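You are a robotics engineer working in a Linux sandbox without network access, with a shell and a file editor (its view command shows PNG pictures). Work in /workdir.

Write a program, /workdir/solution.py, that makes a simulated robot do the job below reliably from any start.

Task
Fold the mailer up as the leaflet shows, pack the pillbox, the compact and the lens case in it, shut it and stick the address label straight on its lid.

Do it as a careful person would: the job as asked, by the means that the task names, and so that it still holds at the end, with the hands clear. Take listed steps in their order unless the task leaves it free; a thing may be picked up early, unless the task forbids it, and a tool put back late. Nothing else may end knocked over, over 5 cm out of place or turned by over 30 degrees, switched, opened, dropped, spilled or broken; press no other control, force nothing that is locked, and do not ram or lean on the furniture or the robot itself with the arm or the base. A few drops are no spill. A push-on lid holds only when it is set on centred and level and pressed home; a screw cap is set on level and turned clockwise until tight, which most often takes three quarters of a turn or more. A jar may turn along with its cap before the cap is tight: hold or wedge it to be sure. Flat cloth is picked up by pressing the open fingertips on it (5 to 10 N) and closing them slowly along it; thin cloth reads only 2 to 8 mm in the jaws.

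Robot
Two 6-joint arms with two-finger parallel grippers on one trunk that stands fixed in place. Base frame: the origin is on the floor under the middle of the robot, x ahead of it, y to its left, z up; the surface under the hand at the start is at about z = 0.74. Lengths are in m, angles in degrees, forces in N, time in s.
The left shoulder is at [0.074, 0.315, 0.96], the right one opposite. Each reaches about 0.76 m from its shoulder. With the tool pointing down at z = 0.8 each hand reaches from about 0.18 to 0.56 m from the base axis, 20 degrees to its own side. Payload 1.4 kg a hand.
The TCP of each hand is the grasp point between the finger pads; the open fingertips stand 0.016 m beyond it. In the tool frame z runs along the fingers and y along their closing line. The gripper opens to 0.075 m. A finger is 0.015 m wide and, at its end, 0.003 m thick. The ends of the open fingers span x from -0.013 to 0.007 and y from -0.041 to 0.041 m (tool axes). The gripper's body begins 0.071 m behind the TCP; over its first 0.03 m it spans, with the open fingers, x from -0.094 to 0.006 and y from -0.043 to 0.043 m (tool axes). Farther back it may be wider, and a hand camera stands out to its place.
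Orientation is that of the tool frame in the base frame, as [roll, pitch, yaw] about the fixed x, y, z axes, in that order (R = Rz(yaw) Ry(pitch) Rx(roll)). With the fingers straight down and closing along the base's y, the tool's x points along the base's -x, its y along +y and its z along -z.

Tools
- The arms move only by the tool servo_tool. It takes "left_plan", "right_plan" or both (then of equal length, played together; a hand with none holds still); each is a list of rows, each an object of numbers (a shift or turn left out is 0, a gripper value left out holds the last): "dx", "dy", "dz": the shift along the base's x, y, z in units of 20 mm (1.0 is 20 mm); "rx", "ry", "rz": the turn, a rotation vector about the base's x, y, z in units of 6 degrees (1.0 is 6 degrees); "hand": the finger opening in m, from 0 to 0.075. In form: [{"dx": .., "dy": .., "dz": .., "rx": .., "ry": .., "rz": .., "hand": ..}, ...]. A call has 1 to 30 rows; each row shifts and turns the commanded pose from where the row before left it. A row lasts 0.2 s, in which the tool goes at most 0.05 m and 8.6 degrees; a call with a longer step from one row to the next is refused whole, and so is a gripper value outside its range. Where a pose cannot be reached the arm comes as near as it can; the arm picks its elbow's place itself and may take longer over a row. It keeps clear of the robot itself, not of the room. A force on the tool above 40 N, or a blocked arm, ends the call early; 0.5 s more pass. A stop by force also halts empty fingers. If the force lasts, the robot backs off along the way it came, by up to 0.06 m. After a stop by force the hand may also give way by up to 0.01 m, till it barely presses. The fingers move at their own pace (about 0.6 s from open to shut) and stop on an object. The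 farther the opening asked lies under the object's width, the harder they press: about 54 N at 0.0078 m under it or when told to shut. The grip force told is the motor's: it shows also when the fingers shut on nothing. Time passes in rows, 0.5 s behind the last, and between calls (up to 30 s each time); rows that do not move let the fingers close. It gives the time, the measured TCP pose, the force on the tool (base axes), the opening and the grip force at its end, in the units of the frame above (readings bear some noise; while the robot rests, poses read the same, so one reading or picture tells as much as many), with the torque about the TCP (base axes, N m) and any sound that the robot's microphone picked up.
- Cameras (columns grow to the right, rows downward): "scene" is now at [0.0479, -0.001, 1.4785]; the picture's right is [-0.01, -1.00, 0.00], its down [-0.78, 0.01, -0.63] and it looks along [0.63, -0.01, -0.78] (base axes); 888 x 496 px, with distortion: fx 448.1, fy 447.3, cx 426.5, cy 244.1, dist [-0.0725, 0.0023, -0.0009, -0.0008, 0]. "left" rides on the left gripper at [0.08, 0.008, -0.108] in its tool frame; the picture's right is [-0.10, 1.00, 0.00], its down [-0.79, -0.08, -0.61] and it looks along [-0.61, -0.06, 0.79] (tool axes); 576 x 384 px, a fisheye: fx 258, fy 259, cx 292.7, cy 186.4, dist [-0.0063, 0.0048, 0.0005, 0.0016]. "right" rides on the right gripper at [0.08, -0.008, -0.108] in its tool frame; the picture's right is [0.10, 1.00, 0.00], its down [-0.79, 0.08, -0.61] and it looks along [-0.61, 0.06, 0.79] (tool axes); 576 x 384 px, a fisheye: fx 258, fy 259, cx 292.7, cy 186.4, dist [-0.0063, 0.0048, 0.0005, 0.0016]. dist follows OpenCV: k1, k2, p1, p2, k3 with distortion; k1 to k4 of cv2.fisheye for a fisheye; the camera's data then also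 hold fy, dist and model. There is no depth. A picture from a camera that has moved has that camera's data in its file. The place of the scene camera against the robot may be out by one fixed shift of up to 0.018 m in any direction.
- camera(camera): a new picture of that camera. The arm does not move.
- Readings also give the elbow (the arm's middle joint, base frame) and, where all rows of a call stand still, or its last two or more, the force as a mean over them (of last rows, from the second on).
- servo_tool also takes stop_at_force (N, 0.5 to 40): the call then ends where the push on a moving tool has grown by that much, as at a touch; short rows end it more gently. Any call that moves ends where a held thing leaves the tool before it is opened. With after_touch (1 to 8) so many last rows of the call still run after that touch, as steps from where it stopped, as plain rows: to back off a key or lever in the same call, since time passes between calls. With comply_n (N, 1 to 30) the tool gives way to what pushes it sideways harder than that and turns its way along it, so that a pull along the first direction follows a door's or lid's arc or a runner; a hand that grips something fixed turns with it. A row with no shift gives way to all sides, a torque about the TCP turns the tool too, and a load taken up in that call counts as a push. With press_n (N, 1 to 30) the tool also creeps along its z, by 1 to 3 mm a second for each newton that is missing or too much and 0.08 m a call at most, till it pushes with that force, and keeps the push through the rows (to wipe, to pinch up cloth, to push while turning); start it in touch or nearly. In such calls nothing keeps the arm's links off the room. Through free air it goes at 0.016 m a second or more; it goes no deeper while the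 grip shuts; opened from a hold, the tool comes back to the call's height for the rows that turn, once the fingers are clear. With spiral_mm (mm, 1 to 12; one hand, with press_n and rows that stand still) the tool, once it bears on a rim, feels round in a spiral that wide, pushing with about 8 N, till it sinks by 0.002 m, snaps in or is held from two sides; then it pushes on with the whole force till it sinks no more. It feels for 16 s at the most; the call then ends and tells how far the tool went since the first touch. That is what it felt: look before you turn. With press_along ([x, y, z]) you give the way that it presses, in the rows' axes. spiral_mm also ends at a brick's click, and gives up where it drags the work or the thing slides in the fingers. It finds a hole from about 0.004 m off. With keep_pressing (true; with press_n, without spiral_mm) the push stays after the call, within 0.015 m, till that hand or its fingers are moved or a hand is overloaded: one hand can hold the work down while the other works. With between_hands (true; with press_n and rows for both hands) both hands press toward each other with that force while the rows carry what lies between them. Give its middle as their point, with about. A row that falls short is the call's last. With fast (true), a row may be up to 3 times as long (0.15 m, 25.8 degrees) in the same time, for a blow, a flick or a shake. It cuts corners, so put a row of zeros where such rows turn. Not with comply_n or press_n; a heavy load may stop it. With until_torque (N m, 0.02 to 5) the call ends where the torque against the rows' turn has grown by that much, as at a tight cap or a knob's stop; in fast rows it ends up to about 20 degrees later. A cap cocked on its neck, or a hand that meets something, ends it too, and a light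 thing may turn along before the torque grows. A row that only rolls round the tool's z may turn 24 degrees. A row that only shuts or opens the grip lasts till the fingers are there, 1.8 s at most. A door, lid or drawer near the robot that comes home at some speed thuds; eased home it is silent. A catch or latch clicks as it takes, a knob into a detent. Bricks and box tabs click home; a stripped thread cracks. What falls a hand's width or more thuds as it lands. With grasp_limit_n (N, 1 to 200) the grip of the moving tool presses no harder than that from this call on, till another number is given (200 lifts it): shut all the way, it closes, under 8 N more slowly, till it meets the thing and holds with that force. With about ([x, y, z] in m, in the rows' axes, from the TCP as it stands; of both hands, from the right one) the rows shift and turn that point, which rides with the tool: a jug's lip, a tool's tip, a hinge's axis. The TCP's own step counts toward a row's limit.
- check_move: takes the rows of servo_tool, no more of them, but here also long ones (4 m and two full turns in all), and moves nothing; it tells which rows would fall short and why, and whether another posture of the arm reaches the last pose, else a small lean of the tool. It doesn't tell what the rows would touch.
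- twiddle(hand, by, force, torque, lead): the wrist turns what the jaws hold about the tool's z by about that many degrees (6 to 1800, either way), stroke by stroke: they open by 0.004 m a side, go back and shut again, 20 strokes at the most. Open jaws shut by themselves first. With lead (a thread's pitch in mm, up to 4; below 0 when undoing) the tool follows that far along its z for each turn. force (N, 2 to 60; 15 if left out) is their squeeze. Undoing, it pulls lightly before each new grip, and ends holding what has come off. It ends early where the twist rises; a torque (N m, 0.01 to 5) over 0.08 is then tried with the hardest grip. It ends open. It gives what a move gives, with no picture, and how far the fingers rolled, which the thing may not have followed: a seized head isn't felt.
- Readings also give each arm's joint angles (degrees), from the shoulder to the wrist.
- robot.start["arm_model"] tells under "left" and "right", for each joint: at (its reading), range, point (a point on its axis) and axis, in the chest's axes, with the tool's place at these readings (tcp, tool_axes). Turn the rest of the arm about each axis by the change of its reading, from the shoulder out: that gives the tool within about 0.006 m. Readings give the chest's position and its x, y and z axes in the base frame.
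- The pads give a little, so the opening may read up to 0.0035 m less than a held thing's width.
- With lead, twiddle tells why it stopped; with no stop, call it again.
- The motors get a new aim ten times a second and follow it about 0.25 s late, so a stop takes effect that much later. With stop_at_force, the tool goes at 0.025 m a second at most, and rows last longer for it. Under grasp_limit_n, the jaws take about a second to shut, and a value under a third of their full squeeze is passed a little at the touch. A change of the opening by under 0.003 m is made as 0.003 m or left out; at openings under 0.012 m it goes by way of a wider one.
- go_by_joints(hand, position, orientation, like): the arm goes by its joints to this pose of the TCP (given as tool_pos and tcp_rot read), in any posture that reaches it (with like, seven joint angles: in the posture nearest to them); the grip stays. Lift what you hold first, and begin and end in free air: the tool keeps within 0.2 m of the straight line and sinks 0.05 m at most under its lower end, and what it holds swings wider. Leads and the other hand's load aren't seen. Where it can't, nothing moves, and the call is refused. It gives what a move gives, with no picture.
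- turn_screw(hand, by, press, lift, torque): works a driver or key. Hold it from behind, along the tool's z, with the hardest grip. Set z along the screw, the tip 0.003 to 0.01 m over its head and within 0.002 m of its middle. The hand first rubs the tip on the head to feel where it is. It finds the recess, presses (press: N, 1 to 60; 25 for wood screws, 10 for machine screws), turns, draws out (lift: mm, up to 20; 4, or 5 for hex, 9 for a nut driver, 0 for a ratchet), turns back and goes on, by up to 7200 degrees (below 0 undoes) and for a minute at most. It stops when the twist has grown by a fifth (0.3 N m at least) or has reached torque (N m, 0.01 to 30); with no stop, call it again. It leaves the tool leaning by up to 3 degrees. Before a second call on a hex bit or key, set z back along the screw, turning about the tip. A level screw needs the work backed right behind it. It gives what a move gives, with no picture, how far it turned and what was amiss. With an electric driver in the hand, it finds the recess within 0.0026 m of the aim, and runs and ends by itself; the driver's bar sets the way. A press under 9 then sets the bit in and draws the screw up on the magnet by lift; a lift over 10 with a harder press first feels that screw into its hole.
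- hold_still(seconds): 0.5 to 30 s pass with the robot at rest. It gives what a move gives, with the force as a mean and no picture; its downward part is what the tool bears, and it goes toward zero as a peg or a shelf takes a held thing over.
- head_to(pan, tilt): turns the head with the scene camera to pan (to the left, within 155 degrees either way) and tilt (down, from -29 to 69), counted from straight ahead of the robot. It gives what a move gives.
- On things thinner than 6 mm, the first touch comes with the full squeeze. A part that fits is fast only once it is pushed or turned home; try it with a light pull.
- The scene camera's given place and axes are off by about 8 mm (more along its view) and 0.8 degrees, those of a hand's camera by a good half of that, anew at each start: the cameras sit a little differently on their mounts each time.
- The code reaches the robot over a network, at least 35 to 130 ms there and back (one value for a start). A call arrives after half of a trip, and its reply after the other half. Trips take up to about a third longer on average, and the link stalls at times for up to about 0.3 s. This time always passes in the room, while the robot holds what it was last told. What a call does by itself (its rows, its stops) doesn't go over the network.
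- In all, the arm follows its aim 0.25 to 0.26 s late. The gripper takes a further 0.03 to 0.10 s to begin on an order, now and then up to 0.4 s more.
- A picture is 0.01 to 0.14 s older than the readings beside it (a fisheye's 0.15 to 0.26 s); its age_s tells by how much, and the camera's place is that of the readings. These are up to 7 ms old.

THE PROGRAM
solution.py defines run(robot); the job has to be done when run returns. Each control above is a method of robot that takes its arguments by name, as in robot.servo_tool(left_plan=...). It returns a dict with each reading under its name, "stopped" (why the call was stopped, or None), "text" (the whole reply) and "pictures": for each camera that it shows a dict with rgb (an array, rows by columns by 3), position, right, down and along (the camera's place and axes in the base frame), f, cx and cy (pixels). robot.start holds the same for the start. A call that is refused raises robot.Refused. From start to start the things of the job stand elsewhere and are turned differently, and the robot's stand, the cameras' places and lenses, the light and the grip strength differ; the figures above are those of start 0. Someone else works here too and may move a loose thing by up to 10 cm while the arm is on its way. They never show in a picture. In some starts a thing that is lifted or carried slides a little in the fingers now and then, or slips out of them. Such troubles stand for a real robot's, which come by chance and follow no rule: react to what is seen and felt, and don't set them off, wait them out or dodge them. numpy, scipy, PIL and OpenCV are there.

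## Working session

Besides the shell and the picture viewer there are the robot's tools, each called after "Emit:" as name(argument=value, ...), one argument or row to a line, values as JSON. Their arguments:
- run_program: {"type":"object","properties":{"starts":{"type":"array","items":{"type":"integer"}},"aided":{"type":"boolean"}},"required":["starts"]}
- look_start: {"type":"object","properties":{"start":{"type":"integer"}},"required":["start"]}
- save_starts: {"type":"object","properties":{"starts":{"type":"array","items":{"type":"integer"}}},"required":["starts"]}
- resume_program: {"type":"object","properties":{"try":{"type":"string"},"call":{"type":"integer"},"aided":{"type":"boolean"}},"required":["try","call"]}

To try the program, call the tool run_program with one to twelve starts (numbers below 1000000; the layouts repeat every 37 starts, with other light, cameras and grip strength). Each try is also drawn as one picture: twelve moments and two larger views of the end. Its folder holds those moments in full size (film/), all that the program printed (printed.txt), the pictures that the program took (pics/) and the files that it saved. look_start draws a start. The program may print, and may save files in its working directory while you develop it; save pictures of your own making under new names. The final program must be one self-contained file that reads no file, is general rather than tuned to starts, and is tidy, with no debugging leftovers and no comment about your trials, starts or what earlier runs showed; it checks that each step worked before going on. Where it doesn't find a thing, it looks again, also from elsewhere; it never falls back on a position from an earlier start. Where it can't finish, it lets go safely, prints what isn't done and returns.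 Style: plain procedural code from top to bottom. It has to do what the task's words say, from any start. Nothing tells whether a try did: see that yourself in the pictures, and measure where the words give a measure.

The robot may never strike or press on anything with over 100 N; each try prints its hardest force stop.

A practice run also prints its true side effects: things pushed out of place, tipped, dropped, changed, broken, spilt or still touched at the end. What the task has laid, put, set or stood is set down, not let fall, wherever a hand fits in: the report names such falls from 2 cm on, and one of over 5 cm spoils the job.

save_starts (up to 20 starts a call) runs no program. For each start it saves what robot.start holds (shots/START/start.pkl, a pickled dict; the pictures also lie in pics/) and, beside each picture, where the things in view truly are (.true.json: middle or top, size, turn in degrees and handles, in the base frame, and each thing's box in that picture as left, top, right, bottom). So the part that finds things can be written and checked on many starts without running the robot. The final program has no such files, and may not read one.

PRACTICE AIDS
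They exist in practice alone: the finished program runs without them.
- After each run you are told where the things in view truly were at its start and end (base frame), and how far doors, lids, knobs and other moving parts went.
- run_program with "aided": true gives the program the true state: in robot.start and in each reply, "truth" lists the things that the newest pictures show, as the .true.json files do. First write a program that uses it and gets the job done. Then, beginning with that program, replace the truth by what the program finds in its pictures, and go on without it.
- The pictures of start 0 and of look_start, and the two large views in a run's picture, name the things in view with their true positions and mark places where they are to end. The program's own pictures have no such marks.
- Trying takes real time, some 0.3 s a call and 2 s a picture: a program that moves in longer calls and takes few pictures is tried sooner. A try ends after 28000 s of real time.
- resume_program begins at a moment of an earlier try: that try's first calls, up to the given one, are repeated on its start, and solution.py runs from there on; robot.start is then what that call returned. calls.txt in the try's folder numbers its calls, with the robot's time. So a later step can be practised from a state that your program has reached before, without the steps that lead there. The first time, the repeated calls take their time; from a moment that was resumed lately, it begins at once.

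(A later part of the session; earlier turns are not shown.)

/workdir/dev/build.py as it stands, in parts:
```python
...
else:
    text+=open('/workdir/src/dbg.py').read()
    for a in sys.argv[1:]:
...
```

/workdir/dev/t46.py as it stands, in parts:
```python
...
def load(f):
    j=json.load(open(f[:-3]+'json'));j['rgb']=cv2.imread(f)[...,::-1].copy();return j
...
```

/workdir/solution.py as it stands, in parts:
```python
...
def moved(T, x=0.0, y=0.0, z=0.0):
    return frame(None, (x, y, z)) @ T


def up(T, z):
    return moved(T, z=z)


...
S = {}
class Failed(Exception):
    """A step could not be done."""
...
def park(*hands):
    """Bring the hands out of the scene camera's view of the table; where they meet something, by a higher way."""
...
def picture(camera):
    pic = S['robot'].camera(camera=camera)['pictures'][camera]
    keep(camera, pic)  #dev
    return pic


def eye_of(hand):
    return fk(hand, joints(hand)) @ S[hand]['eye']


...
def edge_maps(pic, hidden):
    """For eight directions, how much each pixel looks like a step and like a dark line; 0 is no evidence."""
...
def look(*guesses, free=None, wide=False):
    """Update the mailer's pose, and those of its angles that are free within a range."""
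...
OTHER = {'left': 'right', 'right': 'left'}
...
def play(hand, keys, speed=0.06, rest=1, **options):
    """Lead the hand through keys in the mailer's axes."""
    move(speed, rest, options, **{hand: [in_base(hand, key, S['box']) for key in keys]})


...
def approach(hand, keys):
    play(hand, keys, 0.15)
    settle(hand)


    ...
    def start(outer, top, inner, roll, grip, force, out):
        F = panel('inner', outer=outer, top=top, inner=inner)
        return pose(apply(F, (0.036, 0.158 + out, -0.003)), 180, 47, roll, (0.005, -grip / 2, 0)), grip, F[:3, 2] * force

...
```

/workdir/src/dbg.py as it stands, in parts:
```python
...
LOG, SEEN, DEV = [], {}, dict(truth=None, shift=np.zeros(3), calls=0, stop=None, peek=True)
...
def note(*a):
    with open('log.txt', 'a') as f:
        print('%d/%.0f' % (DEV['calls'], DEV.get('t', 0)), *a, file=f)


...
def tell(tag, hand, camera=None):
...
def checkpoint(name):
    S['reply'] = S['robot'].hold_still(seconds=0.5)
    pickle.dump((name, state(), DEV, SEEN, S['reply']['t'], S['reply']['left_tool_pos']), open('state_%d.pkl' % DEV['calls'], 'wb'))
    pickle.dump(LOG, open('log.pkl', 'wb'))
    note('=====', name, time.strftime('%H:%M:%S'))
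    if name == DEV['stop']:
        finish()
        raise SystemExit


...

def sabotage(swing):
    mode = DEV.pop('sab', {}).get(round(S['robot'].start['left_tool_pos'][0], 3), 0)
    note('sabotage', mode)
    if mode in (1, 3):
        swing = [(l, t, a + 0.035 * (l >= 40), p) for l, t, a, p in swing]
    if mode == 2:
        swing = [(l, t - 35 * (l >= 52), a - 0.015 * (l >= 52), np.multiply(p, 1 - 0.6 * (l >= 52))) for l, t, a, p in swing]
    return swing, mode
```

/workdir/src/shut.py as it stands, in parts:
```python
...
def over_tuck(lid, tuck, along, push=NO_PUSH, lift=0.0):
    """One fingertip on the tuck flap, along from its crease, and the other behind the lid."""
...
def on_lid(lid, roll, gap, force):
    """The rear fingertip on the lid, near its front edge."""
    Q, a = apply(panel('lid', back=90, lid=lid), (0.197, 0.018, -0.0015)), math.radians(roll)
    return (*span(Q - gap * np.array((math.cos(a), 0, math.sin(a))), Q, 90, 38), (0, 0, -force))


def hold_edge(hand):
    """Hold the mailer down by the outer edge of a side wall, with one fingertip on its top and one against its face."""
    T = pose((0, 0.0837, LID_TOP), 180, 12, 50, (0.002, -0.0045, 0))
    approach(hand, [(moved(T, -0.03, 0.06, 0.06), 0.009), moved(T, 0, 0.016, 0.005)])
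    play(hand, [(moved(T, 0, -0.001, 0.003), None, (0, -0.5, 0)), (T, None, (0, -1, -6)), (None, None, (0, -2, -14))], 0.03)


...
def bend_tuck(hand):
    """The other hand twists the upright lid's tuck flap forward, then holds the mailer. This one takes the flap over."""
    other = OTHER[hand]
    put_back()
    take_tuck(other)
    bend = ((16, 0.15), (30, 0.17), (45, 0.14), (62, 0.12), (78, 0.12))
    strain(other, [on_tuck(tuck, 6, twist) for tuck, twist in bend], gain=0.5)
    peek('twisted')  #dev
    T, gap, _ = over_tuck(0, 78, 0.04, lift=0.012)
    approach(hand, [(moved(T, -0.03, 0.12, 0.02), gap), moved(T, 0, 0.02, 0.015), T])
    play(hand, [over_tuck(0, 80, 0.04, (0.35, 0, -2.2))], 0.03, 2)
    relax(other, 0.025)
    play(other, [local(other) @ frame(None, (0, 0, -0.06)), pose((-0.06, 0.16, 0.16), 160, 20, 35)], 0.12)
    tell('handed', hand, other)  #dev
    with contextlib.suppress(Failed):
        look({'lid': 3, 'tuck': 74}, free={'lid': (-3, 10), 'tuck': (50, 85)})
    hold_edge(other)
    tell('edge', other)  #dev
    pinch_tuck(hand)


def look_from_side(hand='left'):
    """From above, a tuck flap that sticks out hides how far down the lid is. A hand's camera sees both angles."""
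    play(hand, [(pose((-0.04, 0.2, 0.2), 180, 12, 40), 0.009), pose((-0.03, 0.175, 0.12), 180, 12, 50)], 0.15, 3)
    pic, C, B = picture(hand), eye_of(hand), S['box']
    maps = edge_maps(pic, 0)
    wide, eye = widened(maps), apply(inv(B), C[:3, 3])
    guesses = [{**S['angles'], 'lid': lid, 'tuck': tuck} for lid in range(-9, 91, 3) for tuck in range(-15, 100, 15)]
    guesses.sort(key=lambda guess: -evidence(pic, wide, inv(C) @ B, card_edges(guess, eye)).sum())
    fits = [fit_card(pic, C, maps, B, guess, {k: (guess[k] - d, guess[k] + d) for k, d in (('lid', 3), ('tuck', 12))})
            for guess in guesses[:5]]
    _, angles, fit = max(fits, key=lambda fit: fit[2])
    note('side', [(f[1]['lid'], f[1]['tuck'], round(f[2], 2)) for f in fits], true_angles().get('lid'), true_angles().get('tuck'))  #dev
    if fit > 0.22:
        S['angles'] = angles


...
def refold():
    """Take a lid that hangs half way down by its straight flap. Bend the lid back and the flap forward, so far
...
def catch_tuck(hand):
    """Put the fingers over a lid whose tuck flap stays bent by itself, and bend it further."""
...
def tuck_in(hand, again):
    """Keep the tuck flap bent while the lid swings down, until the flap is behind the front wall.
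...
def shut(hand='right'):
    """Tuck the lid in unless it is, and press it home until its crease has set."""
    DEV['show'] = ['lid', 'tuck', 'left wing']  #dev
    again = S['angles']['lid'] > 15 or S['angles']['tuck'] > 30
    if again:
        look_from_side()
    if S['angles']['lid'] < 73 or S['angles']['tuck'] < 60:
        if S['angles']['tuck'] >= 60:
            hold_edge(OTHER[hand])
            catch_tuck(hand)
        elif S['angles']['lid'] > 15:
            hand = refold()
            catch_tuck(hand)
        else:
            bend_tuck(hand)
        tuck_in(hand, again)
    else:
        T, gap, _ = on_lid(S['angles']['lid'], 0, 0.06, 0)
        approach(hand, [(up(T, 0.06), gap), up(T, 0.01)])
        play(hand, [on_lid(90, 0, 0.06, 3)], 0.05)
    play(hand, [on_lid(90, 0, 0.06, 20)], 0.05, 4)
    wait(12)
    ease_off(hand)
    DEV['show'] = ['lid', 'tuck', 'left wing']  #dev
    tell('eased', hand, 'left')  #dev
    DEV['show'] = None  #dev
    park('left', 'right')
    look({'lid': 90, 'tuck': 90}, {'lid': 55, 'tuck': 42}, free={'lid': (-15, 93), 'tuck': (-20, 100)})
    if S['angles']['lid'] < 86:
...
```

```bash
cd /workdir && grep -l "the tuck flap was missed" runs/1[0-3]*/log.txt; python3 - <<'E'
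s=open('src/shut.py').read()
s=s.replace("""    T, gap, _ = over_tuck(0, 78, 0.04, lift=0.012)
    approach(hand, [(moved(T, -0.03, 0.12, 0.02), gap), moved(T, 0, 0.02, 0.015), T])
    play(hand, [over_tuck(0, 80, 0.04, (0.35, 0, -2.2))], 0.03, 2)
""","""    T, gap, _ = over_tuck(0, 78, 0.04, lift=0.012)
    approach(hand, [(moved(T, -0.03, 0.12, 0.02), gap), moved(T, 0, 0.02, 0.015), T])
    play(hand, [over_tuck(0, 80, 0.04, (0.35, 0, -2.2))], 0.03, 2)
    sab = spoil_hand_over(hand)  #dev
""")
s=s.replace("""'tuck': (50, 85)})
    hold_edge(other)
""","""'tuck': (35, 85)})
    if sab == 5: S['angles']['tuck'] = 74  #dev
    if S['angles']['tuck'] < 58:
        raise Failed('the tuck flap has slipped from under the finger')
    hold_edge(other)
""")
s=s.replace("""    tell('handed', hand, other)  #dev
    with contextlib.suppress(Failed):
        look({'lid': 3, 'tuck': 74}, free""","""    tell('handed', hand, other)  #dev
    S['angles'].update(lid=3, tuck=74)
    with contextlib.suppress(Failed):
        look(free""")
s=s.replace("""    pic, C, B = picture(hand), eye_of(hand), S['box']
    maps = edge_maps(pic, 0)
""","""    pic, C, B = picture(hand), eye_of(hand), S['box']
    park(hand)
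    maps = edge_maps(pic, 0)
""")
a=s.index("    again = S['angles']['lid'] > 15 or"); b=s.index("    play(hand, [on_lid(90, 0, 0.06, 20)]")
s=s[:a]+'''    if S['angles']['lid'] > 15 or S['angles']['tuck'] > 30:
        look_from_side()
    lid, bent = S['angles']['lid'], S['angles']['tuck'] > 60
    if bent and lid > 73:
        T, gap, _ = on_lid(lid, 0, 0.06, 0)
        approach(hand, [(up(T, 0.06), gap), up(T, 0.01)])
        play(hand, [on_lid(90, 0, 0.06, 3)], 0.05)
    else:
        if bent:
            hold_edge(OTHER[hand])
            catch_tuck(hand)
        elif lid > 15:
            hand = refold()
            catch_tuck(hand)
        else:
            bend_tuck(hand)
        tuck_in(hand, again=lid > 15)
'''+s[b:]
open('src/shut.py','w').write(s)
d=open('src/dbg.py').read()
a=d.index("def sabotage(")
d=d[:a]+'''def sab_mode():
    return DEV.get('sab', {}).get(round(S['robot'].start['left_tool_pos'][0], 3), 0)


def spoil_hand_over(hand):
    mode = sab_mode()
    if mode in (4, 5):
        DEV.pop('sab')
        note('sabotage', mode)
        play(hand, [over_tuck(0, 78, 0.04, lift=0.012), over_tuck(0, 70, 0.072, lift=0.012)], 0.05)
    return mode


def sabotage(swing):
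    mode = sab_mode()
    if mode:
        DEV.pop('sab')
        note('sabotage', mode)
    if mode in (1, 3):
        swing = [(l, t, a + 0.035 * (l >= 40), p) for l, t, a, p in swing]
    return swing, mode
'''
if 'peek from' not in d:
    d=d.replace("""    note('=====', name,""","""    if 'peek from' in DEV:
        DEV.update(peek=name == DEV['peek from'], tries=3 if name == DEV['peek from'] else 5)
    note('=====', name,""")
open('src/dbg.py','w').write(d)
E
tail -3 runs/135_start0/solution.py; python3 - <<'E'
import pickle,glob
print({int(f.split('/')[1]):round(pickle.load(open(f,'rb'))['left_tool_pos'][0],3) for f in sorted(glob.glob('shots/*/start.pkl'))})
E
```

```text
runs/135_start0/log.txt
runs/135_start2/log.txt
runs/135_start5/log.txt
runs/135_start8/log.txt
runs/135_start9/log.txt
DEV['stop']='sticking the label on'

DEV['sab']={0.209:1,0.315:2,0.265:3,0.213:2,0.239:3,0.221:2,0.219:1,0.32:3}
{0: 0.209, 1: 0.315, 10: 0.26, 11: 0.234, 12: 0.343, 13: 0.232, 14: 0.251, 15: 0.232, 16: 0.304, 17: 0.342, 18: 0.214, 19: 0.32, 2: 0.265, 20: 0.265, 21: 0.234, 22: 0.22, 23: 0.335, 24: 0.36, 25: 0.299, 26: 0.325, 27: 0.21, 28: 0.35, 29: 0.213, 3: 0.213, 30: 0.282, 31: 0.281, 32: 0.253, 33: 0.233, 34: 0.287, 35: 0.213, 36: 0.285, 4: 0.283, 5: 0.239, 6: 0.221, 7: 0.294, 8: 0.219, 9: 0.32}
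```

```bash
cd /workdir && python3 dev/build.py final && python3 dev/lint.py; python3 dev/build.py "DEV['stop']='sticking the label on'" "DEV['peek from']='shutting the lid'" "DEV['sab']={0.26:5,0.234:4,0.343:5,0.232:4,0.251:1,0.304:5,0.342:1,0.214:5,0.32:4,0.265:5,0.22:1,0.335:4}"; sed -n '/^def shut/,$p' src/shut.py
```

```text
2220 lines
unused top ['run']
dups []
never passed make_rim step
never passed make_creases step
never passed drag force
never passed fold_front hand
never passed look_from_side hand
never passed shut hand
never passed attempt tries
[(120, 27), (130, 2), (135, 0), (140, 0), (150, 0)]
2509 lines
def shut(hand='right'):
    """Tuck the lid in unless it is, and press it home until its crease has set."""
    DEV['show'] = ['lid', 'tuck', 'left wing']  #dev
    if S['angles']['lid'] > 15 or S['angles']['tuck'] > 30:
        look_from_side()
    lid, bent = S['angles']['lid'], S['angles']['tuck'] > 60
    if bent and lid > 73:
        T, gap, _ = on_lid(lid, 0, 0.06, 0)
        approach(hand, [(up(T, 0.06), gap), up(T, 0.01)])
        play(hand, [on_lid(90, 0, 0.06, 3)], 0.05)
    else:
        if bent:
            hold_edge(OTHER[hand])
            catch_tuck(hand)
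        elif lid > 15:
            hand = refold()
            catch_tuck(hand)
        else:
            bend_tuck(hand)
        tuck_in(hand, again=lid > 15)
    play(hand, [on_lid(90, 0, 0.06, 20)], 0.05, 4)
    wait(12)
    ease_off(hand)
    DEV['show'] = ['lid', 'tuck', 'left wing']  #dev
    tell('eased', hand, 'left')  #dev
    DEV['show'] = None  #dev
    park('left', 'right')
    look({'lid': 90, 'tuck': 90}, {'lid': 55, 'tuck': 42}, free={'lid': (-15, 93), 'tuck': (-20, 100)})
    if S['angles']['lid'] < 86:
        raise Failed('the lid does not stay shut')
```

Emit:
run_program(
  starts=[10,11,12,13,14,16,17,18,19,20,22,23],
  aided=true,
)

```text
start 10: the program ran to its end; ended at 1349 s after 736 calls; force stops 0; side effects: none; picture: runs/142_start10/film.png
truly, at the start (base frame, m): mailer middle [0.463, -0.09, 0.741], turned -149.0 degrees; pillbox middle [0.598, 0.348, 0.759], turned -10.0 degrees; mailer inside top [0.465, -0.093, 0.743], turned -149.0 degrees; compact middle [0.584, 0.27, 0.758], turned -10.0 degrees; lens case middle [0.569, 0.191, 0.758], turned -10.0 degrees; address label middle [0.423, -0.521, 0.815], turned -98.0 degrees; mailer right wall top middle [0.33, -0.169, 0.741], turned to 0.0 degrees (shut 90.0, open 0.0); mailer right outer wall middle [0.36, -0.151, 0.741], turned to -0.0 degrees (shut 90.0, open 0.0); mailer right inner wall middle [0.3, -0.187, 0.741], turned to 0.0 degrees (shut 90.0, open 0.0); mailer right back ear middle [0.413, -0.221, 0.741], turned to 0.0 degrees (shut 90.0, open 0.0); mailer right front ear middle [0.324, -0.072, 0.741], turned to -0.0 degrees (shut 90.0, open 0.0); mailer back wall middle [0.508, -0.166, 0.741], turned to -0.0 degrees (shut 90.0, open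 0.0); mailer right lid wing middle [0.466, -0.291, 0.741], turned to 0.0 degrees (shut 90.0, open 0.0); mailer front wall middle [0.418, -0.015, 0.741], turned to 0.0 degrees (shut 90.0, open 0.0); mailer lid middle [0.552, -0.24, 0.741], turned to -0.0 degrees (shut 90.0, open 0.0); mailer left back ear middle [0.602, -0.108, 0.741], turned to 0.0 degrees (shut 90.0, open 0.0)
truly, at the end (base frame, m): address label middle [0.423, -0.521, 0.815], turned -98.0 degrees; label feeder middle [0.461, -0.526, 0.777], turned -98.0 degrees; mailer right wall top middle [0.454, -0.112, 0.805], turned to 85.3 degrees (shut 90.0, open 0.0); mailer right outer wall middle [0.454, -0.116, 0.773], turned to 89.6 degrees (shut 90.0, open 0.0); mailer right inner wall middle [0.453, -0.108, 0.774], turned to 94.1 degrees (shut 90.0, open 0.0); lost property board middle [0.583, 0.265, 0.745], turned -10.0 degrees; mailer left wall top middle [0.43, 0.057, 0.805], turned to 86.4 degrees (shut 90.0, open 0.0)
truly, parts that move: mailer right wall top turns from 90 (shut) to 0 (open) degrees: 0 at the start, -2.8 to 87.9 on the way, 85.3 at the end; mailer right outer wall turns from 90 (shut) to 0 (open) degrees: -0 at the start, -1.6 to 90.4 on the way, 89.6 at the end; mailer right inner wall turns from 90 (shut) to 0 (open) degrees: 0 at the start, -0.1 to 123.8 on the way, 94.1 at the end; mailer right back ear turns from 90 (shut) to 0 (open) degrees: 0 at the start, -0.1 to 159.5 on the way, 89.5 at the end; mailer right front ear turns from 90 (shut) to 0 (open) degrees: -0 at the start, -31.2 to 167.2 on the way, 89.6 at the end; mailer back wall turns from 90 (shut) to 0 (open) degrees: -0 at the start, -0.1 to 136.9 on the way, 89.6 at the end; mailer right lid wing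 turns from 90 (shut) to 0 (open) degrees: 0 at the start, 0 to 166.6 on the way, 92.3 at the end; mailer front wall turns from 90 (shut) to 0 (open) degrees: 0 at the start, -39.5 to 147.9 on the way, 89.4 at the end

start 11: the program ran to its end; ended at 1394 s after 756 calls; force stops 1, the hardest at 40 N; side effects: none; picture: runs/142_start11/film.png
truly, at the start (base frame, m): mailer middle [0.475, -0.061, 0.741], turned -106.0 degrees; pillbox middle [0.504, 0.367, 0.759], turned 117.0 degrees; mailer inside top [0.479, -0.062, 0.743], turned -106.0 degrees; compact middle [0.575, 0.403, 0.758], turned 117.0 degrees; lens case middle [0.646, 0.44, 0.758], turned 117.0 degrees; address label middle [0.546, -0.36, 0.815], turned -78.0 degrees; mailer right inner wall middle [0.425, -0.243, 0.741], turned to 0.0 degrees (shut 90.0, open 0.0); mailer right wall top middle [0.434, -0.21, 0.741], turned to 0.0 degrees (shut 90.0, open 0.0); label feeder middle [0.583, -0.352, 0.777], turned -78.0 degrees; mailer right front ear middle [0.362, -0.143, 0.741], turned to -0.0 degrees (shut 90.0, open 0.0); mailer right outer wall middle [0.443, -0.176, 0.741], turned to -0.0 degrees (shut 90.0, open 0.0); mailer right back ear middle [0.529, -0.19, 0.741], turned to 0.0 degrees (shut 90.0, open 0.0); lost property board middle [0.579, 0.405, 0.745], turned 117.0 degrees; mailer right lid wing middle [0.617, -0.204, 0.741], turned to 0.0 degrees (shut 90.0, open 0.0)
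truly, at the end (base frame, m): address label middle [0.546, -0.36, 0.815], turned -78.0 degrees; label feeder middle [0.583, -0.352, 0.777], turned -78.0 degrees; mailer left wall top middle [0.422, 0.09, 0.805], turned to 86.5 degrees (shut 90.0, open 0.0); lost property board middle [0.58, 0.406, 0.745], turned 117.0 degrees; mailer left outer wall middle [0.422, 0.094, 0.773], turned to 89.6 degrees (shut 90.0, open 0.0); mailer right wall top middle [0.424, -0.08, 0.805], turned to 86.4 degrees (shut 90.0, open 0.0); mailer left inner wall middle [0.422, 0.086, 0.774], turned to 92.9 degrees (shut 90.0, open 0.0); mailer left lid wing middle [0.422, 0.08, 0.781], turned to 95.1 degrees (shut 90.0, open 0.0); mailer right outer wall middle [0.424, -0.084, 0.773], turned to 89.6 degrees (shut 90.0, open 0.0)
truly, parts that move: mailer right inner wall turns from 90 (shut) to 0 (open) degrees: 0 at the start, 0 to 137.7 on the way, 92.9 at the end; mailer right wall top turns from 90 (shut) to 0 (open) degrees: 0 at the start, -2.9 to 88.9 on the way, 86.4 at the end; mailer right front ear turns from 90 (shut) to 0 (open) degrees: -0 at the start, -76.7 to 168 on the way, 89.5 at the end; mailer right outer wall turns from 90 (shut) to 0 (open) degrees: -0 at the start, -2.7 to 90.5 on the way, 89.6 at the end; mailer right back ear turns from 90 (shut) to 0 (open) degrees: 0 at the start, -0.2 to 163 on the way, 89.5 at the end; mailer right lid wing turns from 90 (shut) to 0 (open) degrees: 0 at the start, -0.7 to 168 on the way, 95.6 at the end; mailer left front ear turns from 90 (shut) to 0 (open) degrees: -0 at the start, -76.7 to 164.3 on the way, 89.5 at the end; mailer front wall turns from 90 (shut) to 0 (open) degrees: 0 at the start, -43.5 to 160.6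 on the way, 89.4 at the end

start 12: the program ran to its end; ended at 1433 s after 793 calls; force stops 0; side effects: none; picture: runs/142_start12/film.png
truly, at the start (base frame, m): mailer middle [0.417, -0.044, 0.741], turned -30.0 degrees; pillbox middle [0.483, 0.462, 0.759], turned 7.0 degrees; mailer inside top [0.419, -0.041, 0.743], turned -30.0 degrees; compact middle [0.493, 0.383, 0.758], turned 7.0 degrees; lens case middle [0.503, 0.304, 0.758], turned 7.0 degrees; address label middle [0.471, -0.375, 0.815], turned -93.0 degrees; mailer left lid wing middle [0.418, 0.157, 0.741], turned to 0.0 degrees (shut 90.0, open 0.0); mailer left back ear middle [0.365, 0.086, 0.741], turned to 0.0 degrees (shut 90.0, open 0.0); mailer left inner wall middle [0.254, 0.05, 0.741], turned to -0.0 degrees (shut 90.0, open 0.0); mailer left wall top middle [0.283, 0.033, 0.741], turned to -0.0 degrees (shut 90.0, open 0.0); mailer left outer wall middle [0.313, 0.016, 0.741], turned to -0.0 degrees (shut 90.0, open 0.0); mailer lid middle [0.505, 0.107, 0.741], turned to -0.0 degrees (shut 90.0, open 0.0); label feeder middle [0.509, -0.377, 0.777], turned -93.0 degrees; mailer back wall middle [0.461, 0.032, 0.741], turned to -0.0 degrees (shut 90.0, open 0.0); mailer tuck flap middle [0.546, 0.179, 0.741], turned to -0.0 degrees (shut 90.0, open 0.0); lost property board middle [0.494, 0.378, 0.745], turned 7.0 degrees
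truly, at the end (base frame, m): mailer middle [0.426, -0.008, 0.741], turned -93.0 degrees; pillbox middle [0.459, -0.012, 0.752], turned -95.0 degrees; mailer inside top [0.43, -0.008, 0.743], turned -93.0 degrees; compact middle [0.413, 0.02, 0.751], turned 24.0 degrees; lens case middle [0.408, -0.039, 0.751], turned -94.0 degrees; address label middle [0.471, -0.375, 0.815], turned -93.0 degrees; label feeder middle [0.509, -0.377, 0.777], turned -93.0 degrees; lost property board middle [0.494, 0.378, 0.745], turned 7.0 degrees; mailer right lid wing middle [0.47, -0.086, 0.864], turned to 91.3 degrees (shut 90.0, open 0.0); mailer right wall top middle [0.422, -0.093, 0.805], turned to 86.5 degrees (shut 90.0, open 0.0); mailer right outer wall middle [0.421, -0.096, 0.773], turned to 89.6 degrees (shut 90.0, open 0.0); mailer right inner wall middle [0.422, -0.089, 0.774], turned to 92.8 degrees (shut 90.0, open 0.0); mailer left lid wing middle [0.478, 0.066, 0.864], turned to 91.8 degrees (shut 90.0, open 0.0); mailer left wall top middle [0.431, 0.078, 0.805], turned to 86.9 degrees (shut 90.0, open 0.0); mailer tuck flap middle [0.487, -0.011, 0.925], turned to 72.7 degrees (shut 90.0, open 0.0); mailer left outer wall middle [0.431, 0.081, 0.773], turned to 89.6 degrees (shut 90.0, open 0.0)
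truly, parts that move: mailer left lid wing turns from 90 (shut) to 0 (open) degrees: 0 at the start, -1.4 to 165.2 on the way, 91.8 at the end; mailer left back ear turns from 90 (shut) to 0 (open) degrees: 0 at the start, -0.1 to 159.6 on the way, 89.5 at the end; mailer left inner wall turns from 90 (shut) to 0 (open) degrees: -0 at the start, -0.1 to 135.9 on the way, 92.4 at the end; mailer left wall top turns from 90 (shut) to 0 (open) degrees: -0 at the start, -2.7 to 88.2 on the way, 86.9 at the end; mailer left outer wall turns from 90 (shut) to 0 (open) degrees: -0 at the start, -2.4 to 90.5 on the way, 89.6 at the end; mailer lid turns from 90 (shut) to 0 (open) degrees: -0 at the start, -35.7 to 44.8 on the way, -15.1 at the end; mailer back wall turns from 90 (shut) to 0 (open) degrees: -0 at the start, -0.2 to 117.9 on the way, 90 at the end; mailer tuck flap turns from 90 (shut) to 0 (open) degrees: -0 at the start, -0 to 121.8 on the way, 72.7 at the end
Stopped at shutting the lid: the tuck flap would not bend.
Not done: shutting the lid, sticking the label on.

start 13: the program ran to its end; ended at 1396 s after 782 calls; force stops 0; side effects: none; picture: runs/142_start13/film.png
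truly, at the start (base frame, m): mailer middle [0.473, 0.079, 0.741], turned -87.0 degrees; pillbox middle [0.57, 0.447, 0.759], turned -88.0 degrees; mailer inside top [0.477, 0.079, 0.743], turned -87.0 degrees; compact middle [0.49, 0.444, 0.758], turned -88.0 degrees; lens case middle [0.41, 0.44, 0.758], turned -88.0 degrees; address label middle [0.503, -0.288, 0.815], turned -89.0 degrees; label feeder middle [0.541, -0.287, 0.777], turned -89.0 degrees; lost property board middle [0.485, 0.444, 0.745], turned -88.0 degrees; mailer right inner wall middle [0.483, -0.11, 0.741], turned to 0.0 degrees (shut 90.0, open 0.0); mailer right wall top middle [0.482, -0.075, 0.741], turned to 0.0 degrees (shut 90.0, open 0.0); mailer right front ear middle [0.393, -0.035, 0.741], turned to -0.0 degrees (shut 90.0, open 0.0); mailer right outer wall middle [0.48, -0.041, 0.741], turned to -0.0 degrees (shut 90.0, open 0.0)
truly, at the end (base frame, m): address label middle [0.503, -0.288, 0.815], turned -89.0 degrees; lost property board middle [0.485, 0.444, 0.745], turned -88.0 degrees; mailer left wall top middle [0.438, 0.145, 0.805], turned to 86.4 degrees (shut 90.0, open 0.0); label feeder middle [0.541, -0.287, 0.777], turned -89.0 degrees; mailer left outer wall middle [0.437, 0.148, 0.773], turned to 89.6 degrees (shut 90.0, open 0.0); mailer left inner wall middle [0.438, 0.141, 0.774], turned to 92.9 degrees (shut 90.0, open 0.0); mailer lid middle [0.441, 0.06, 0.802], turned to 91.5 degrees (shut 90.0, open 0.0); mailer front wall middle [0.384, 0.058, 0.773], turned to 89.4 degrees (shut 90.0, open 0.0)
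truly, parts that move: mailer right inner wall turns from 90 (shut) to 0 (open) degrees: 0 at the start, 0 to 124.4 on the way, 93.5 at the end; mailer right wall top turns from 90 (shut) to 0 (open) degrees: 0 at the start, -2.9 to 88.3 on the way, 85.8 at the end; mailer right front ear turns from 90 (shut) to 0 (open) degrees: -0 at the start, -27.9 to 172 on the way, 89.5 at the end; mailer right outer wall turns from 90 (shut) to 0 (open) degrees: -0 at the start, -2.5 to 90.4 on the way, 89.6 at the end; mailer left inner wall turns from 90 (shut) to 0 (open) degrees: 0 at the start, 0 to 135.8 on the way, 92.9 at the end; mailer left front ear turns from 90 (shut) to 0 (open) degrees: -0 at the start, -27.9 to 166.3 on the way, 89.5 at the end; mailer left wall top turns from 90 (shut) to 0 (open) degrees: 0 at the start, -2.8 to 87.6 on the way, 86.4 at the end; mailer left outer wall turns from 90 (shut) to 0 (open) degrees: -0 at the start, -2.6 to 90.4 on the way, 89.6 at the end

start 14: the program ran to its end; ended at 1382 s after 770 calls; force stops 0; side effects: none; picture: runs/142_start14/film.png
truly, at the start (base frame, m): mailer middle [0.374, 0.048, 0.741], turned -74.0 degrees; pillbox middle [0.592, 0.427, 0.759], turned -45.0 degrees; mailer inside top [0.377, 0.049, 0.743], turned -74.0 degrees; compact middle [0.535, 0.37, 0.758], turned -45.0 degrees; lens case middle [0.478, 0.313, 0.758], turned -45.0 degrees; address label middle [0.403, -0.327, 0.815], turned -97.0 degrees; mailer front wall middle [0.289, 0.025, 0.741], turned to 0.0 degrees (shut 90.0, open 0.0); mailer right front ear middle [0.32, -0.081, 0.741], turned to -0.0 degrees (shut 90.0, open 0.0); mailer left front ear middle [0.26, 0.131, 0.741], turned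 to -0.0 degrees (shut 90.0, open 0.0); mailer right outer wall middle [0.406, -0.067, 0.741], turned to -0.0 degrees (shut 90.0, open 0.0); mailer left outer wall middle [0.341, 0.164, 0.741], turned to -0.0 degrees (shut 90.0, open 0.0); mailer right wall top middle [0.415, -0.101, 0.741], turned to 0.0 degrees (shut 90.0, open 0.0); mailer left wall top middle [0.332, 0.198, 0.741], turned to 0.0 degrees (shut 90.0, open 0.0); mailer back wall middle [0.458, 0.072, 0.741], turned to -0.0 degrees (shut 90.0, open 0.0); mailer right inner wall middle [0.425, -0.134, 0.741], turned to 0.0 degrees (shut 90.0, open 0.0); mailer right back ear middle [0.487, -0.034, 0.741], turned to 0.0 degrees (shut 90.0, open 0.0)
truly, at the end (base frame, m): mailer inside top [0.395, 0.006, 0.743], turned -97.0 degrees; compact middle [0.389, 0.038, 0.751], turned -42.0 degrees; lens case middle [0.373, -0.027, 0.751], turned -95.0 degrees; address label middle [0.403, -0.327, 0.815], turned -97.0 degrees; label feeder middle [0.441, -0.331, 0.777], turned -97.0 degrees; lost property board middle [0.531, 0.366, 0.745], turned -45.0 degrees; mailer left wall top middle [0.401, 0.091, 0.805], turned to 86.7 degrees (shut 90.0, open 0.0); mailer left lid wing middle [0.397, 0.081, 0.791], turned to 94.2 degrees (shut 90.0, open 0.0); mailer right wall top middle [0.381, -0.079, 0.805], turned to 85.3 degrees (shut 90.0, open 0.0); mailer left outer wall middle [0.401, 0.094, 0.773], turned to 89.6 degrees (shut 90.0, open 0.0); mailer left inner wall middle [0.4, 0.087, 0.774], turned to 92.6 degrees (shut 90.0, open 0.0); mailer right lid wing middle [0.379, -0.068, 0.791], turned to 94.2 degrees (shut 90.0, open 0.0); mailer right outer wall middle [0.38, -0.082, 0.773], turned to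 89.6 degrees (shut 90.0, open 0.0); mailer right inner wall middle [0.381, -0.075, 0.774], turned to 94.1 degrees (shut 90.0, open 0.0)
truly, parts that move: mailer front wall turns from 90 (shut) to 0 (open) degrees: 0 at the start, -38.6 to 160.6 on the way, 89.4 at the end; mailer right front ear turns from 90 (shut) to 0 (open) degrees: -0 at the start, -76.8 to 164.5 on the way, 89.5 at the end; mailer left front ear turns from 90 (shut) to 0 (open) degrees: -0 at the start, -76.8 to 166.5 on the way, 89.5 at the end; mailer right outer wall turns from 90 (shut) to 0 (open) degrees: -0 at the start, -1.7 to 90.5 on the way, 89.6 at the end; mailer left outer wall turns from 90 (shut) to 0 (open) degrees: -0 at the start, -1.6 to 90.5 on the way, 89.6 at the end; mailer right wall top turns from 90 (shut) to 0 (open) degrees: 0 at the start, -0.6 to 87.8 on the way, 85.3 at the end; mailer left wall top turns from 90 (shut) to 0 (open) degrees: 0 at the start, -3.1 to 88 on the way, 86.7 at the end; mailer back wall turns from 90 (shut) to 0 (open) degrees: -0 at the start, -0.2 to 119 on the way, 90.9 at the end
Stopped at shutting the lid: the lid does not stay shut.
Not done: shutting the lid, sticking the label on.

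start 16: the program ran to its end; ended at 1310 s after 732 calls; force stops 0; side effects: none; picture: runs/142_start16/film.png
truly, at the start (base frame, m): mailer middle [0.443, -0.115, 0.741], turned -58.0 degrees; pillbox middle [0.378, 0.349, 0.759], turned 60.0 degrees; mailer inside top [0.446, -0.112, 0.743], turned -58.0 degrees; compact middle [0.447, 0.309, 0.758], turned 60.0 degrees; lens case middle [0.516, 0.269, 0.758], turned 60.0 degrees; address label middle [0.384, -0.437, 0.815], turned -117.0 degrees; mailer left front ear middle [0.311, -0.068, 0.741], turned to -0.0 degrees (shut 90.0, open 0.0); mailer front wall middle [0.368, -0.161, 0.741], turned to 0.0 degrees (shut 90.0, open 0.0); mailer left inner wall middle [0.342, 0.046, 0.741], turned to 0.0 degrees (shut 90.0, open 0.0); mailer left outer wall middle [0.379, -0.013, 0.741], turned to -0.0 degrees (shut 90.0, open 0.0); mailer left wall top middle [0.36, 0.017, 0.741], turned to 0.0 degrees (shut 90.0, open 0.0); mailer left back ear middle [0.457, 0.025, 0.741], turned to 0.0 degrees (shut 90.0, open 0.0); mailer right front ear middle [0.428, -0.254, 0.741], turned to -0.0 degrees (shut 90.0, open 0.0); mailer back wall middle [0.517, -0.068, 0.741], turned to -0.0 degrees (shut 90.0, open 0.0); lost property board middle [0.451, 0.306, 0.745], turned 60.0 degrees; mailer right outer wall middle [0.506, -0.216, 0.741], turned to -0.0 degrees (shut 90.0, open 0.0)
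truly, at the end (base frame, m): address label middle [0.384, -0.437, 0.815], turned -117.0 degrees; label feeder middle [0.418, -0.454, 0.777], turned -117.0 degrees; lost property board middle [0.451, 0.306, 0.745], turned 60.0 degrees; mailer right wall top middle [0.425, -0.119, 0.805], turned to 86.1 degrees (shut 90.0, open 0.0); mailer right outer wall middle [0.425, -0.123, 0.773], turned to 89.6 degrees (shut 90.0, open 0.0); mailer right inner wall middle [0.425, -0.115, 0.774], turned to 93.2 degrees (shut 90.0, open 0.0); mailer left wall top middle [0.426, 0.051, 0.805], turned to 86.4 degrees (shut 90.0, open 0.0)
truly, parts that move: mailer left front ear turns from 90 (shut) to 0 (open) degrees: -0 at the start, -77.4 to 164.1 on the way, 89.5 at the end; mailer front wall turns from 90 (shut) to 0 (open) degrees: 0 at the start, -40.7 to 160.8 on the way, 89.4 at the end; mailer left inner wall turns from 90 (shut) to 0 (open) degrees: 0 at the start, -0.1 to 138.4 on the way, 92.9 at the end; mailer left outer wall turns from 90 (shut) to 0 (open) degrees: -0 at the start, -2 to 90.5 on the way, 89.6 at the end; mailer left wall top turns from 90 (shut) to 0 (open) degrees: 0 at the start, -2.8 to 87.6 on the way, 86.4 at the end; mailer left back ear turns from 90 (shut) to 0 (open) degrees: 0 at the start, -0.1 to 163.4 on the way, 90 at the end; mailer right front ear turns from 90 (shut) to 0 (open) degrees: -0 at the start, -77.4 to 171.8 on the way, 89.5 at the end; mailer back wall turns from 90 (shut) to 0 (open) degrees: -0 at the start, -0.2 to 137.2 on the way, 90.9 at the end

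start 17: the program ran to its end; ended at 1409 s after 807 calls; force stops 0; side effects: none; picture: runs/142_start17/film.png
truly, at the start (base frame, m): mailer middle [0.438, 0.067, 0.741], turned -94.0 degrees; pillbox middle [0.68, 0.264, 0.759], turned -148.0 degrees; mailer inside top [0.442, 0.067, 0.743], turned -94.0 degrees; lens case middle [0.595, 0.4, 0.758], turned -148.0 degrees; address label middle [0.494, -0.39, 0.815], turned -67.0 degrees; mailer left front ear middle [0.36, 0.183, 0.741], turned to -0.0 degrees (shut 90.0, open 0.0); mailer left outer wall middle [0.448, 0.186, 0.741], turned to -0.0 degrees (shut 90.0, open 0.0); mailer left wall top middle [0.45, 0.221, 0.741], turned to 0.0 degrees (shut 90.0, open 0.0); mailer left inner wall middle [0.453, 0.255, 0.741], turned to 0.0 degrees (shut 90.0, open 0.0); mailer front wall middle [0.351, 0.074, 0.741], turned to 0.0 degrees (shut 90.0, open 0.0); mailer right front ear middle [0.343, -0.036, 0.741], turned to -0.0 degrees (shut 90.0, open 0.0); mailer left back ear middle [0.533, 0.17, 0.741], turned to 0.0 degrees (shut 90.0, open 0.0); mailer right outer wall middle [0.429, -0.053, 0.741], turned to -0.0 degrees (shut 90.0, open 0.0); mailer right wall top middle [0.426, -0.088, 0.741], turned to 0.0 degrees (shut 90.0, open 0.0); mailer right inner wall middle [0.424, -0.122, 0.741], turned to 0.0 degrees (shut 90.0, open 0.0); mailer back wall middle [0.526, 0.06, 0.741], turned to -0.0 degrees (shut 90.0, open 0.0)
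truly, at the end (base frame, m): mailer middle [0.39, -0.001, 0.741], turned -100.0 degrees; lens case middle [0.377, -0.03, 0.751], turned 81.0 degrees; address label middle [0.494, -0.39, 0.815], turned -67.0 degrees; label feeder middle [0.529, -0.375, 0.777], turned -67.0 degrees; mailer right wall top middle [0.375, -0.085, 0.805], turned to 85.8 degrees (shut 90.0, open 0.0); mailer left wall top middle [0.405, 0.082, 0.805], turned to 86.9 degrees (shut 90.0, open 0.0); mailer right lid wing middle [0.373, -0.076, 0.793], turned to 92.2 degrees (shut 90.0, open 0.0); mailer right outer wall middle [0.375, -0.089, 0.773], turned to 89.6 degrees (shut 90.0, open 0.0); mailer left lid wing middle [0.4, 0.074, 0.793], turned to 93.4 degrees (shut 90.0, open 0.0); mailer right inner wall middle [0.376, -0.082, 0.774], turned to 93.5 degrees (shut 90.0, open 0.0); mailer left outer wall middle [0.406, 0.086, 0.773], turned to 89.6 degrees (shut 90.0, open 0.0); mailer left inner wall middle [0.404, 0.079, 0.774], turned to 92.4 degrees (shut 90.0, open 0.0)
truly, parts that move: mailer left front ear turns from 90 (shut) to 0 (open) degrees: -0 at the start, -72.4 to 166.5 on the way, 89.5 at the end; mailer left outer wall turns from 90 (shut) to 0 (open) degrees: -0 at the start, -1.6 to 90.5 on the way, 89.6 at the end; mailer left wall top turns from 90 (shut) to 0 (open) degrees: 0 at the start, -2.9 to 88.1 on the way, 86.9 at the end; mailer left inner wall turns from 90 (shut) to 0 (open) degrees: 0 at the start, 0 to 137.8 on the way, 92.4 at the end; mailer front wall turns from 90 (shut) to 0 (open) degrees: 0 at the start, -39.1 to 159.4 on the way, 89.3 at the end; mailer right front ear turns from 90 (shut) to 0 (open) degrees: -0 at the start, -72.4 to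 164.2 on the way, 89.5 at the end; mailer left back ear turns from 90 (shut) to 0 (open) degrees: 0 at the start, 0 to 163 on the way, 89.5 at the end; mailer right outer wall turns from 90 (shut) to 0 (open) degrees: -0 at the start, -1.5 to 90.4 on the way, 89.6 at the end
Stopped at shutting the lid: the lid does not stay shut.
Not done: shutting the lid, sticking the label on.

start 18: the program ran to its end; ended at 1499 s after 822 calls; force stops 0; side effects: none; picture: runs/142_start18/film.png
truly, at the start (base frame, m): mailer middle [0.42, 0.048, 0.741], turned -76.0 degrees; pillbox middle [0.559, 0.33, 0.759], turned -105.0 degrees; mailer inside top [0.424, 0.049, 0.743], turned -76.0 degrees; compact middle [0.482, 0.351, 0.758], turned -105.0 degrees; lens case middle [0.405, 0.372, 0.758], turned -105.0 degrees; address label middle [0.475, -0.373, 0.815], turned -87.0 degrees; mailer right front ear middle [0.362, -0.08, 0.741], turned to -0.0 degrees (shut 90.0, open 0.0); mailer front wall middle [0.335, 0.026, 0.741], turned to 0.0 degrees (shut 90.0, open 0.0); mailer right outer wall middle [0.449, -0.069, 0.741], turned to -0.0 degrees (shut 90.0, open 0.0); mailer left front ear middle [0.309, 0.133, 0.741], turned to -0.0 degrees (shut 90.0, open 0.0); mailer right wall top middle [0.457, -0.103, 0.741], turned to 0.0 degrees (shut 90.0, open 0.0); mailer right inner wall middle [0.466, -0.136, 0.741], turned to 0.0 degrees (shut 90.0, open 0.0); mailer left outer wall middle [0.391, 0.164, 0.741], turned to -0.0 degrees (shut 90.0, open 0.0); mailer right back ear middle [0.53, -0.038, 0.741], turned to 0.0 degrees (shut 90.0, open 0.0); mailer back wall middle [0.505, 0.069, 0.741], turned to -0.0 degrees (shut 90.0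, open 0.0); mailer left wall top middle [0.382, 0.198, 0.741], turned to 0.0 degrees (shut 90.0, open 0.0)
truly, at the end (base frame, m): address label middle [0.475, -0.373, 0.815], turned -87.0 degrees; label feeder middle [0.513, -0.371, 0.777], turned -87.0 degrees; lost property board middle [0.477, 0.353, 0.745], turned -105.0 degrees; mailer left wall top middle [0.376, 0.104, 0.805], turned to 86.9 degrees (shut 90.0, open 0.0); mailer left outer wall middle [0.375, 0.108, 0.773], turned to 89.6 degrees (shut 90.0, open 0.0); mailer left inner wall middle [0.377, 0.101, 0.774], turned to 92.4 degrees (shut 90.0, open 0.0); mailer right wall top middle [0.413, -0.062, 0.805], turned to 85.9 degrees (shut 90.0, open 0.0); mailer right outer wall middle [0.413, -0.065, 0.773], turned to 89.6 degrees (shut 90.0, open 0.0)
truly, parts that move: mailer right front ear turns from 90 (shut) to 0 (open) degrees: -0 at the start, -76.6 to 167.2 on the way, 89.5 at the end; mailer front wall turns from 90 (shut) to 0 (open) degrees: 0 at the start, -40.6 to 160.6 on the way, 89.4 at the end; mailer right outer wall turns from 90 (shut) to 0 (open) degrees: -0 at the start, -2.6 to 90.4 on the way, 89.6 at the end; mailer left front ear turns from 90 (shut) to 0 (open) degrees: -0 at the start, -76.6 to 165.5 on the way, 89.5 at the end; mailer right wall top turns from 90 (shut) to 0 (open) degrees: 0 at the start, -2.8 to 88.3 on the way, 85.9 at the end; mailer right inner wall turns from 90 (shut) to 0 (open) degrees: 0 at the start, -0.2 to 130.8 on the way, 93.4 at the end; mailer left outer wall turns from 90 (shut) to 0 (open) degrees: -0 at the start, -2.6 to 90.5 on the way, 89.6 at the end; mailer right back ear turns from 90 (shut) to 0 (open) degrees: 0 at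 the start, -0.5 to 160.1 on the way, 89.5 at the end

start 19: the program ran to its end; ended at 1302 s after 741 calls; force stops 0; side effects: none; picture: runs/142_start19/film.png
truly, at the start (base frame, m): mailer middle [0.393, -0.105, 0.741], turned -106.0 degrees; pillbox middle [0.594, 0.358, 0.759], turned -45.0 degrees; mailer inside top [0.397, -0.106, 0.743], turned -106.0 degrees; compact middle [0.538, 0.301, 0.758], turned -45.0 degrees; lens case middle [0.482, 0.244, 0.758], turned -45.0 degrees; address label middle [0.367, -0.476, 0.815], turned -68.0 degrees; mailer right front ear middle [0.279, -0.187, 0.741], turned to -0.0 degrees (shut 90.0, open 0.0); mailer front wall middle [0.309, -0.081, 0.741], turned to 0.0 degrees (shut 90.0, open 0.0); mailer right outer wall middle [0.36, -0.22, 0.741], turned to -0.0 degrees (shut 90.0, open 0.0); mailer right wall top middle [0.35, -0.254, 0.741], turned to 0.0 degrees (shut 90.0, open 0.0); mailer right inner wall middle [0.34, -0.287, 0.741], turned to 0.0 degrees (shut 90.0, open 0.0); mailer right back ear middle [0.446, -0.235, 0.741], turned to 0.0 degrees (shut 90.0, open 0.0); mailer left front ear middle [0.34, 0.025, 0.741], turned to -0.0 degrees (shut 90.0, open 0.0); mailer back wall middle [0.478, -0.13, 0.741], turned to -0.0 degrees (shut 90.0, open 0.0); mailer left outer wall middle [0.426, 0.01, 0.741], turned to -0.0 degrees (shut 90.0, open 0.0); mailer left wall top middle [0.436, 0.044, 0.741], turned to 0.0 degrees (shut 90.0, open 0.0)
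truly, at the end (base frame, m): address label middle [0.367, -0.476, 0.815], turned -68.0 degrees; label feeder middle [0.402, -0.462, 0.777], turned -68.0 degrees; mailer right wall top middle [0.422, -0.162, 0.805], turned to 86.0 degrees (shut 90.0, open 0.0); mailer right outer wall middle [0.422, -0.165, 0.773], turned to 89.6 degrees (shut 90.0, open 0.0); mailer right inner wall middle [0.422, -0.158, 0.774], turned to 93.4 degrees (shut 90.0, open 0.0); lost property board middle [0.535, 0.297, 0.745], turned -45.0 degrees; mailer lid middle [0.428, -0.077, 0.802], turned to 91.2 degrees (shut 90.0, open 0.0); mailer front wall middle [0.371, -0.073, 0.773], turned to 89.2 degrees (shut 90.0, open 0.0)
truly, parts that move: mailer right front ear turns from 90 (shut) to 0 (open) degrees: -0 at the start, -76.3 to 169.6 on the way, 89.5 at the end; mailer front wall turns from 90 (shut) to 0 (open) degrees: 0 at the start, -40.4 to 160.5 on the way, 89.2 at the end; mailer right outer wall turns from 90 (shut) to 0 (open) degrees: -0 at the start, -2 to 90.5 on the way, 89.6 at the end; mailer right wall top turns from 90 (shut) to 0 (open) degrees: 0 at the start, -3 to 88.4 on the way, 86 at the end; mailer right inner wall turns from 90 (shut) to 0 (open) degrees: 0 at the start, 0 to 136.9 on the way, 93.4 at the end; mailer right back ear turns from 90 (shut) to 0 (open) degrees: 0 at the start, -0.1 to 158.4 on the way, 89.5 at the end; mailer left front ear turns from 90 (shut) to 0 (open) degrees: -0 at the start, -76.3 to 172 on the way, 89.7 at the end; mailer back wall turns from 90 (shut) to 0 (open) degrees: -0 at the start, -0.1 to 117.9 on the way, 91.2 at the end

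start 20: the program ran to its end; ended at 1352 s after 732 calls; force stops 0; side effects: none; picture: runs/142_start20/film.png
truly, at the start (base frame, m): mailer middle [0.412, -0.087, 0.741], turned -113.0 degrees; pillbox middle [0.512, 0.292, 0.759], turned 29.0 degrees; mailer inside top [0.416, -0.089, 0.743], turned -113.0 degrees; compact middle [0.551, 0.222, 0.758], turned 29.0 degrees; lens case middle [0.59, 0.152, 0.758], turned 29.0 degrees; address label middle [0.385, -0.491, 0.815], turned -109.0 degrees; mailer right front ear middle [0.289, -0.155, 0.741], turned to -0.0 degrees (shut 90.0, open 0.0); mailer right outer wall middle [0.365, -0.198, 0.741], turned to -0.0 degrees (shut 90.0, open 0.0); mailer front wall middle [0.331, -0.053, 0.741], turned to 0.0 degrees (shut 90.0, open 0.0); mailer right wall top middle [0.352, -0.23, 0.741], turned to 0.0 degrees (shut 90.0, open 0.0); mailer right inner wall middle [0.339, -0.261, 0.741], turned to 0.0 degrees (shut 90.0, open 0.0); mailer right back ear middle [0.449, -0.222, 0.741], turned to 0.0 degrees (shut 90.0, open 0.0); mailer back wall middle [0.493, -0.121, 0.741], turned to -0.0 degrees (shut 90.0, open 0.0); mailer left front ear middle [0.375, 0.048, 0.741], turned to -0.0 degrees (shut 90.0, open 0.0); mailer left outer wall middle [0.458, 0.024, 0.741], turned to -0.0 degrees (shut 90.0, open 0.0); mailer right lid wing middle [0.534, -0.247, 0.741], turned to 0.0 degrees (shut 90.0, open 0.0)
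truly, at the end (base frame, m): address label middle [0.385, -0.491, 0.815], turned -109.0 degrees; label feeder middle [0.421, -0.504, 0.777], turned -109.0 degrees; mailer right wall top middle [0.44, -0.154, 0.805], turned to 87.3 degrees (shut 90.0, open 0.0); mailer right outer wall middle [0.44, -0.158, 0.773], turned to 89.6 degrees (shut 90.0, open 0.0); mailer right inner wall middle [0.44, -0.15, 0.774], turned to 92.0 degrees (shut 90.0, open 0.0); mailer right lid wing middle [0.441, -0.145, 0.779], turned to 93.6 degrees (shut 90.0, open 0.0); mailer lid middle [0.442, -0.069, 0.803], turned to 91.1 degrees (shut 90.0, open 0.0); mailer front wall middle [0.385, -0.067, 0.773], turned to 89.4 degrees (shut 90.0, open 0.0); mailer tuck flap middle [0.388, -0.068, 0.773], turned to 88.5 degrees (shut 90.0, open 0.0); lost property board middle [0.554, 0.218, 0.745], turned 29.0 degrees
truly, parts that move: mailer right front ear turns from 90 (shut) to 0 (open) degrees: -0 at the start, -75.2 to 166.9 on the way, 89.5 at the end; mailer right outer wall turns from 90 (shut) to 0 (open) degrees: -0 at the start, -1.2 to 90.4 on the way, 89.6 at the end; mailer front wall turns from 90 (shut) to 0 (open) degrees: 0 at the start, -40.8 to 160.2 on the way, 89.4 at the end; mailer right wall top turns from 90 (shut) to 0 (open) degrees: 0 at the start, -2.8 to 89.5 on the way, 87.3 at the end; mailer right inner wall turns from 90 (shut) to 0 (open) degrees: 0 at the start, -0.2 to 132.8 on the way, 92 at the end; mailer right back ear turns from 90 (shut) to 0 (open) degrees: 0 at the start, -0.1 to 162.4 on the way, 89.5 at the end; mailer back wall turns from 90 (shut) to 0 (open) degrees: -0 at the start, -0.2 to 111.1 on the way, 91 at the end; mailer left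 front ear turns from 90 (shut) to 0 (open) degrees: -0 at the start, -75.2 to 168.1 on the way, 89.8 at the end

start 22: the program ran to its end; ended at 1350 s after 751 calls; force stops 0; side effects: none; picture: runs/142_start22/film.png
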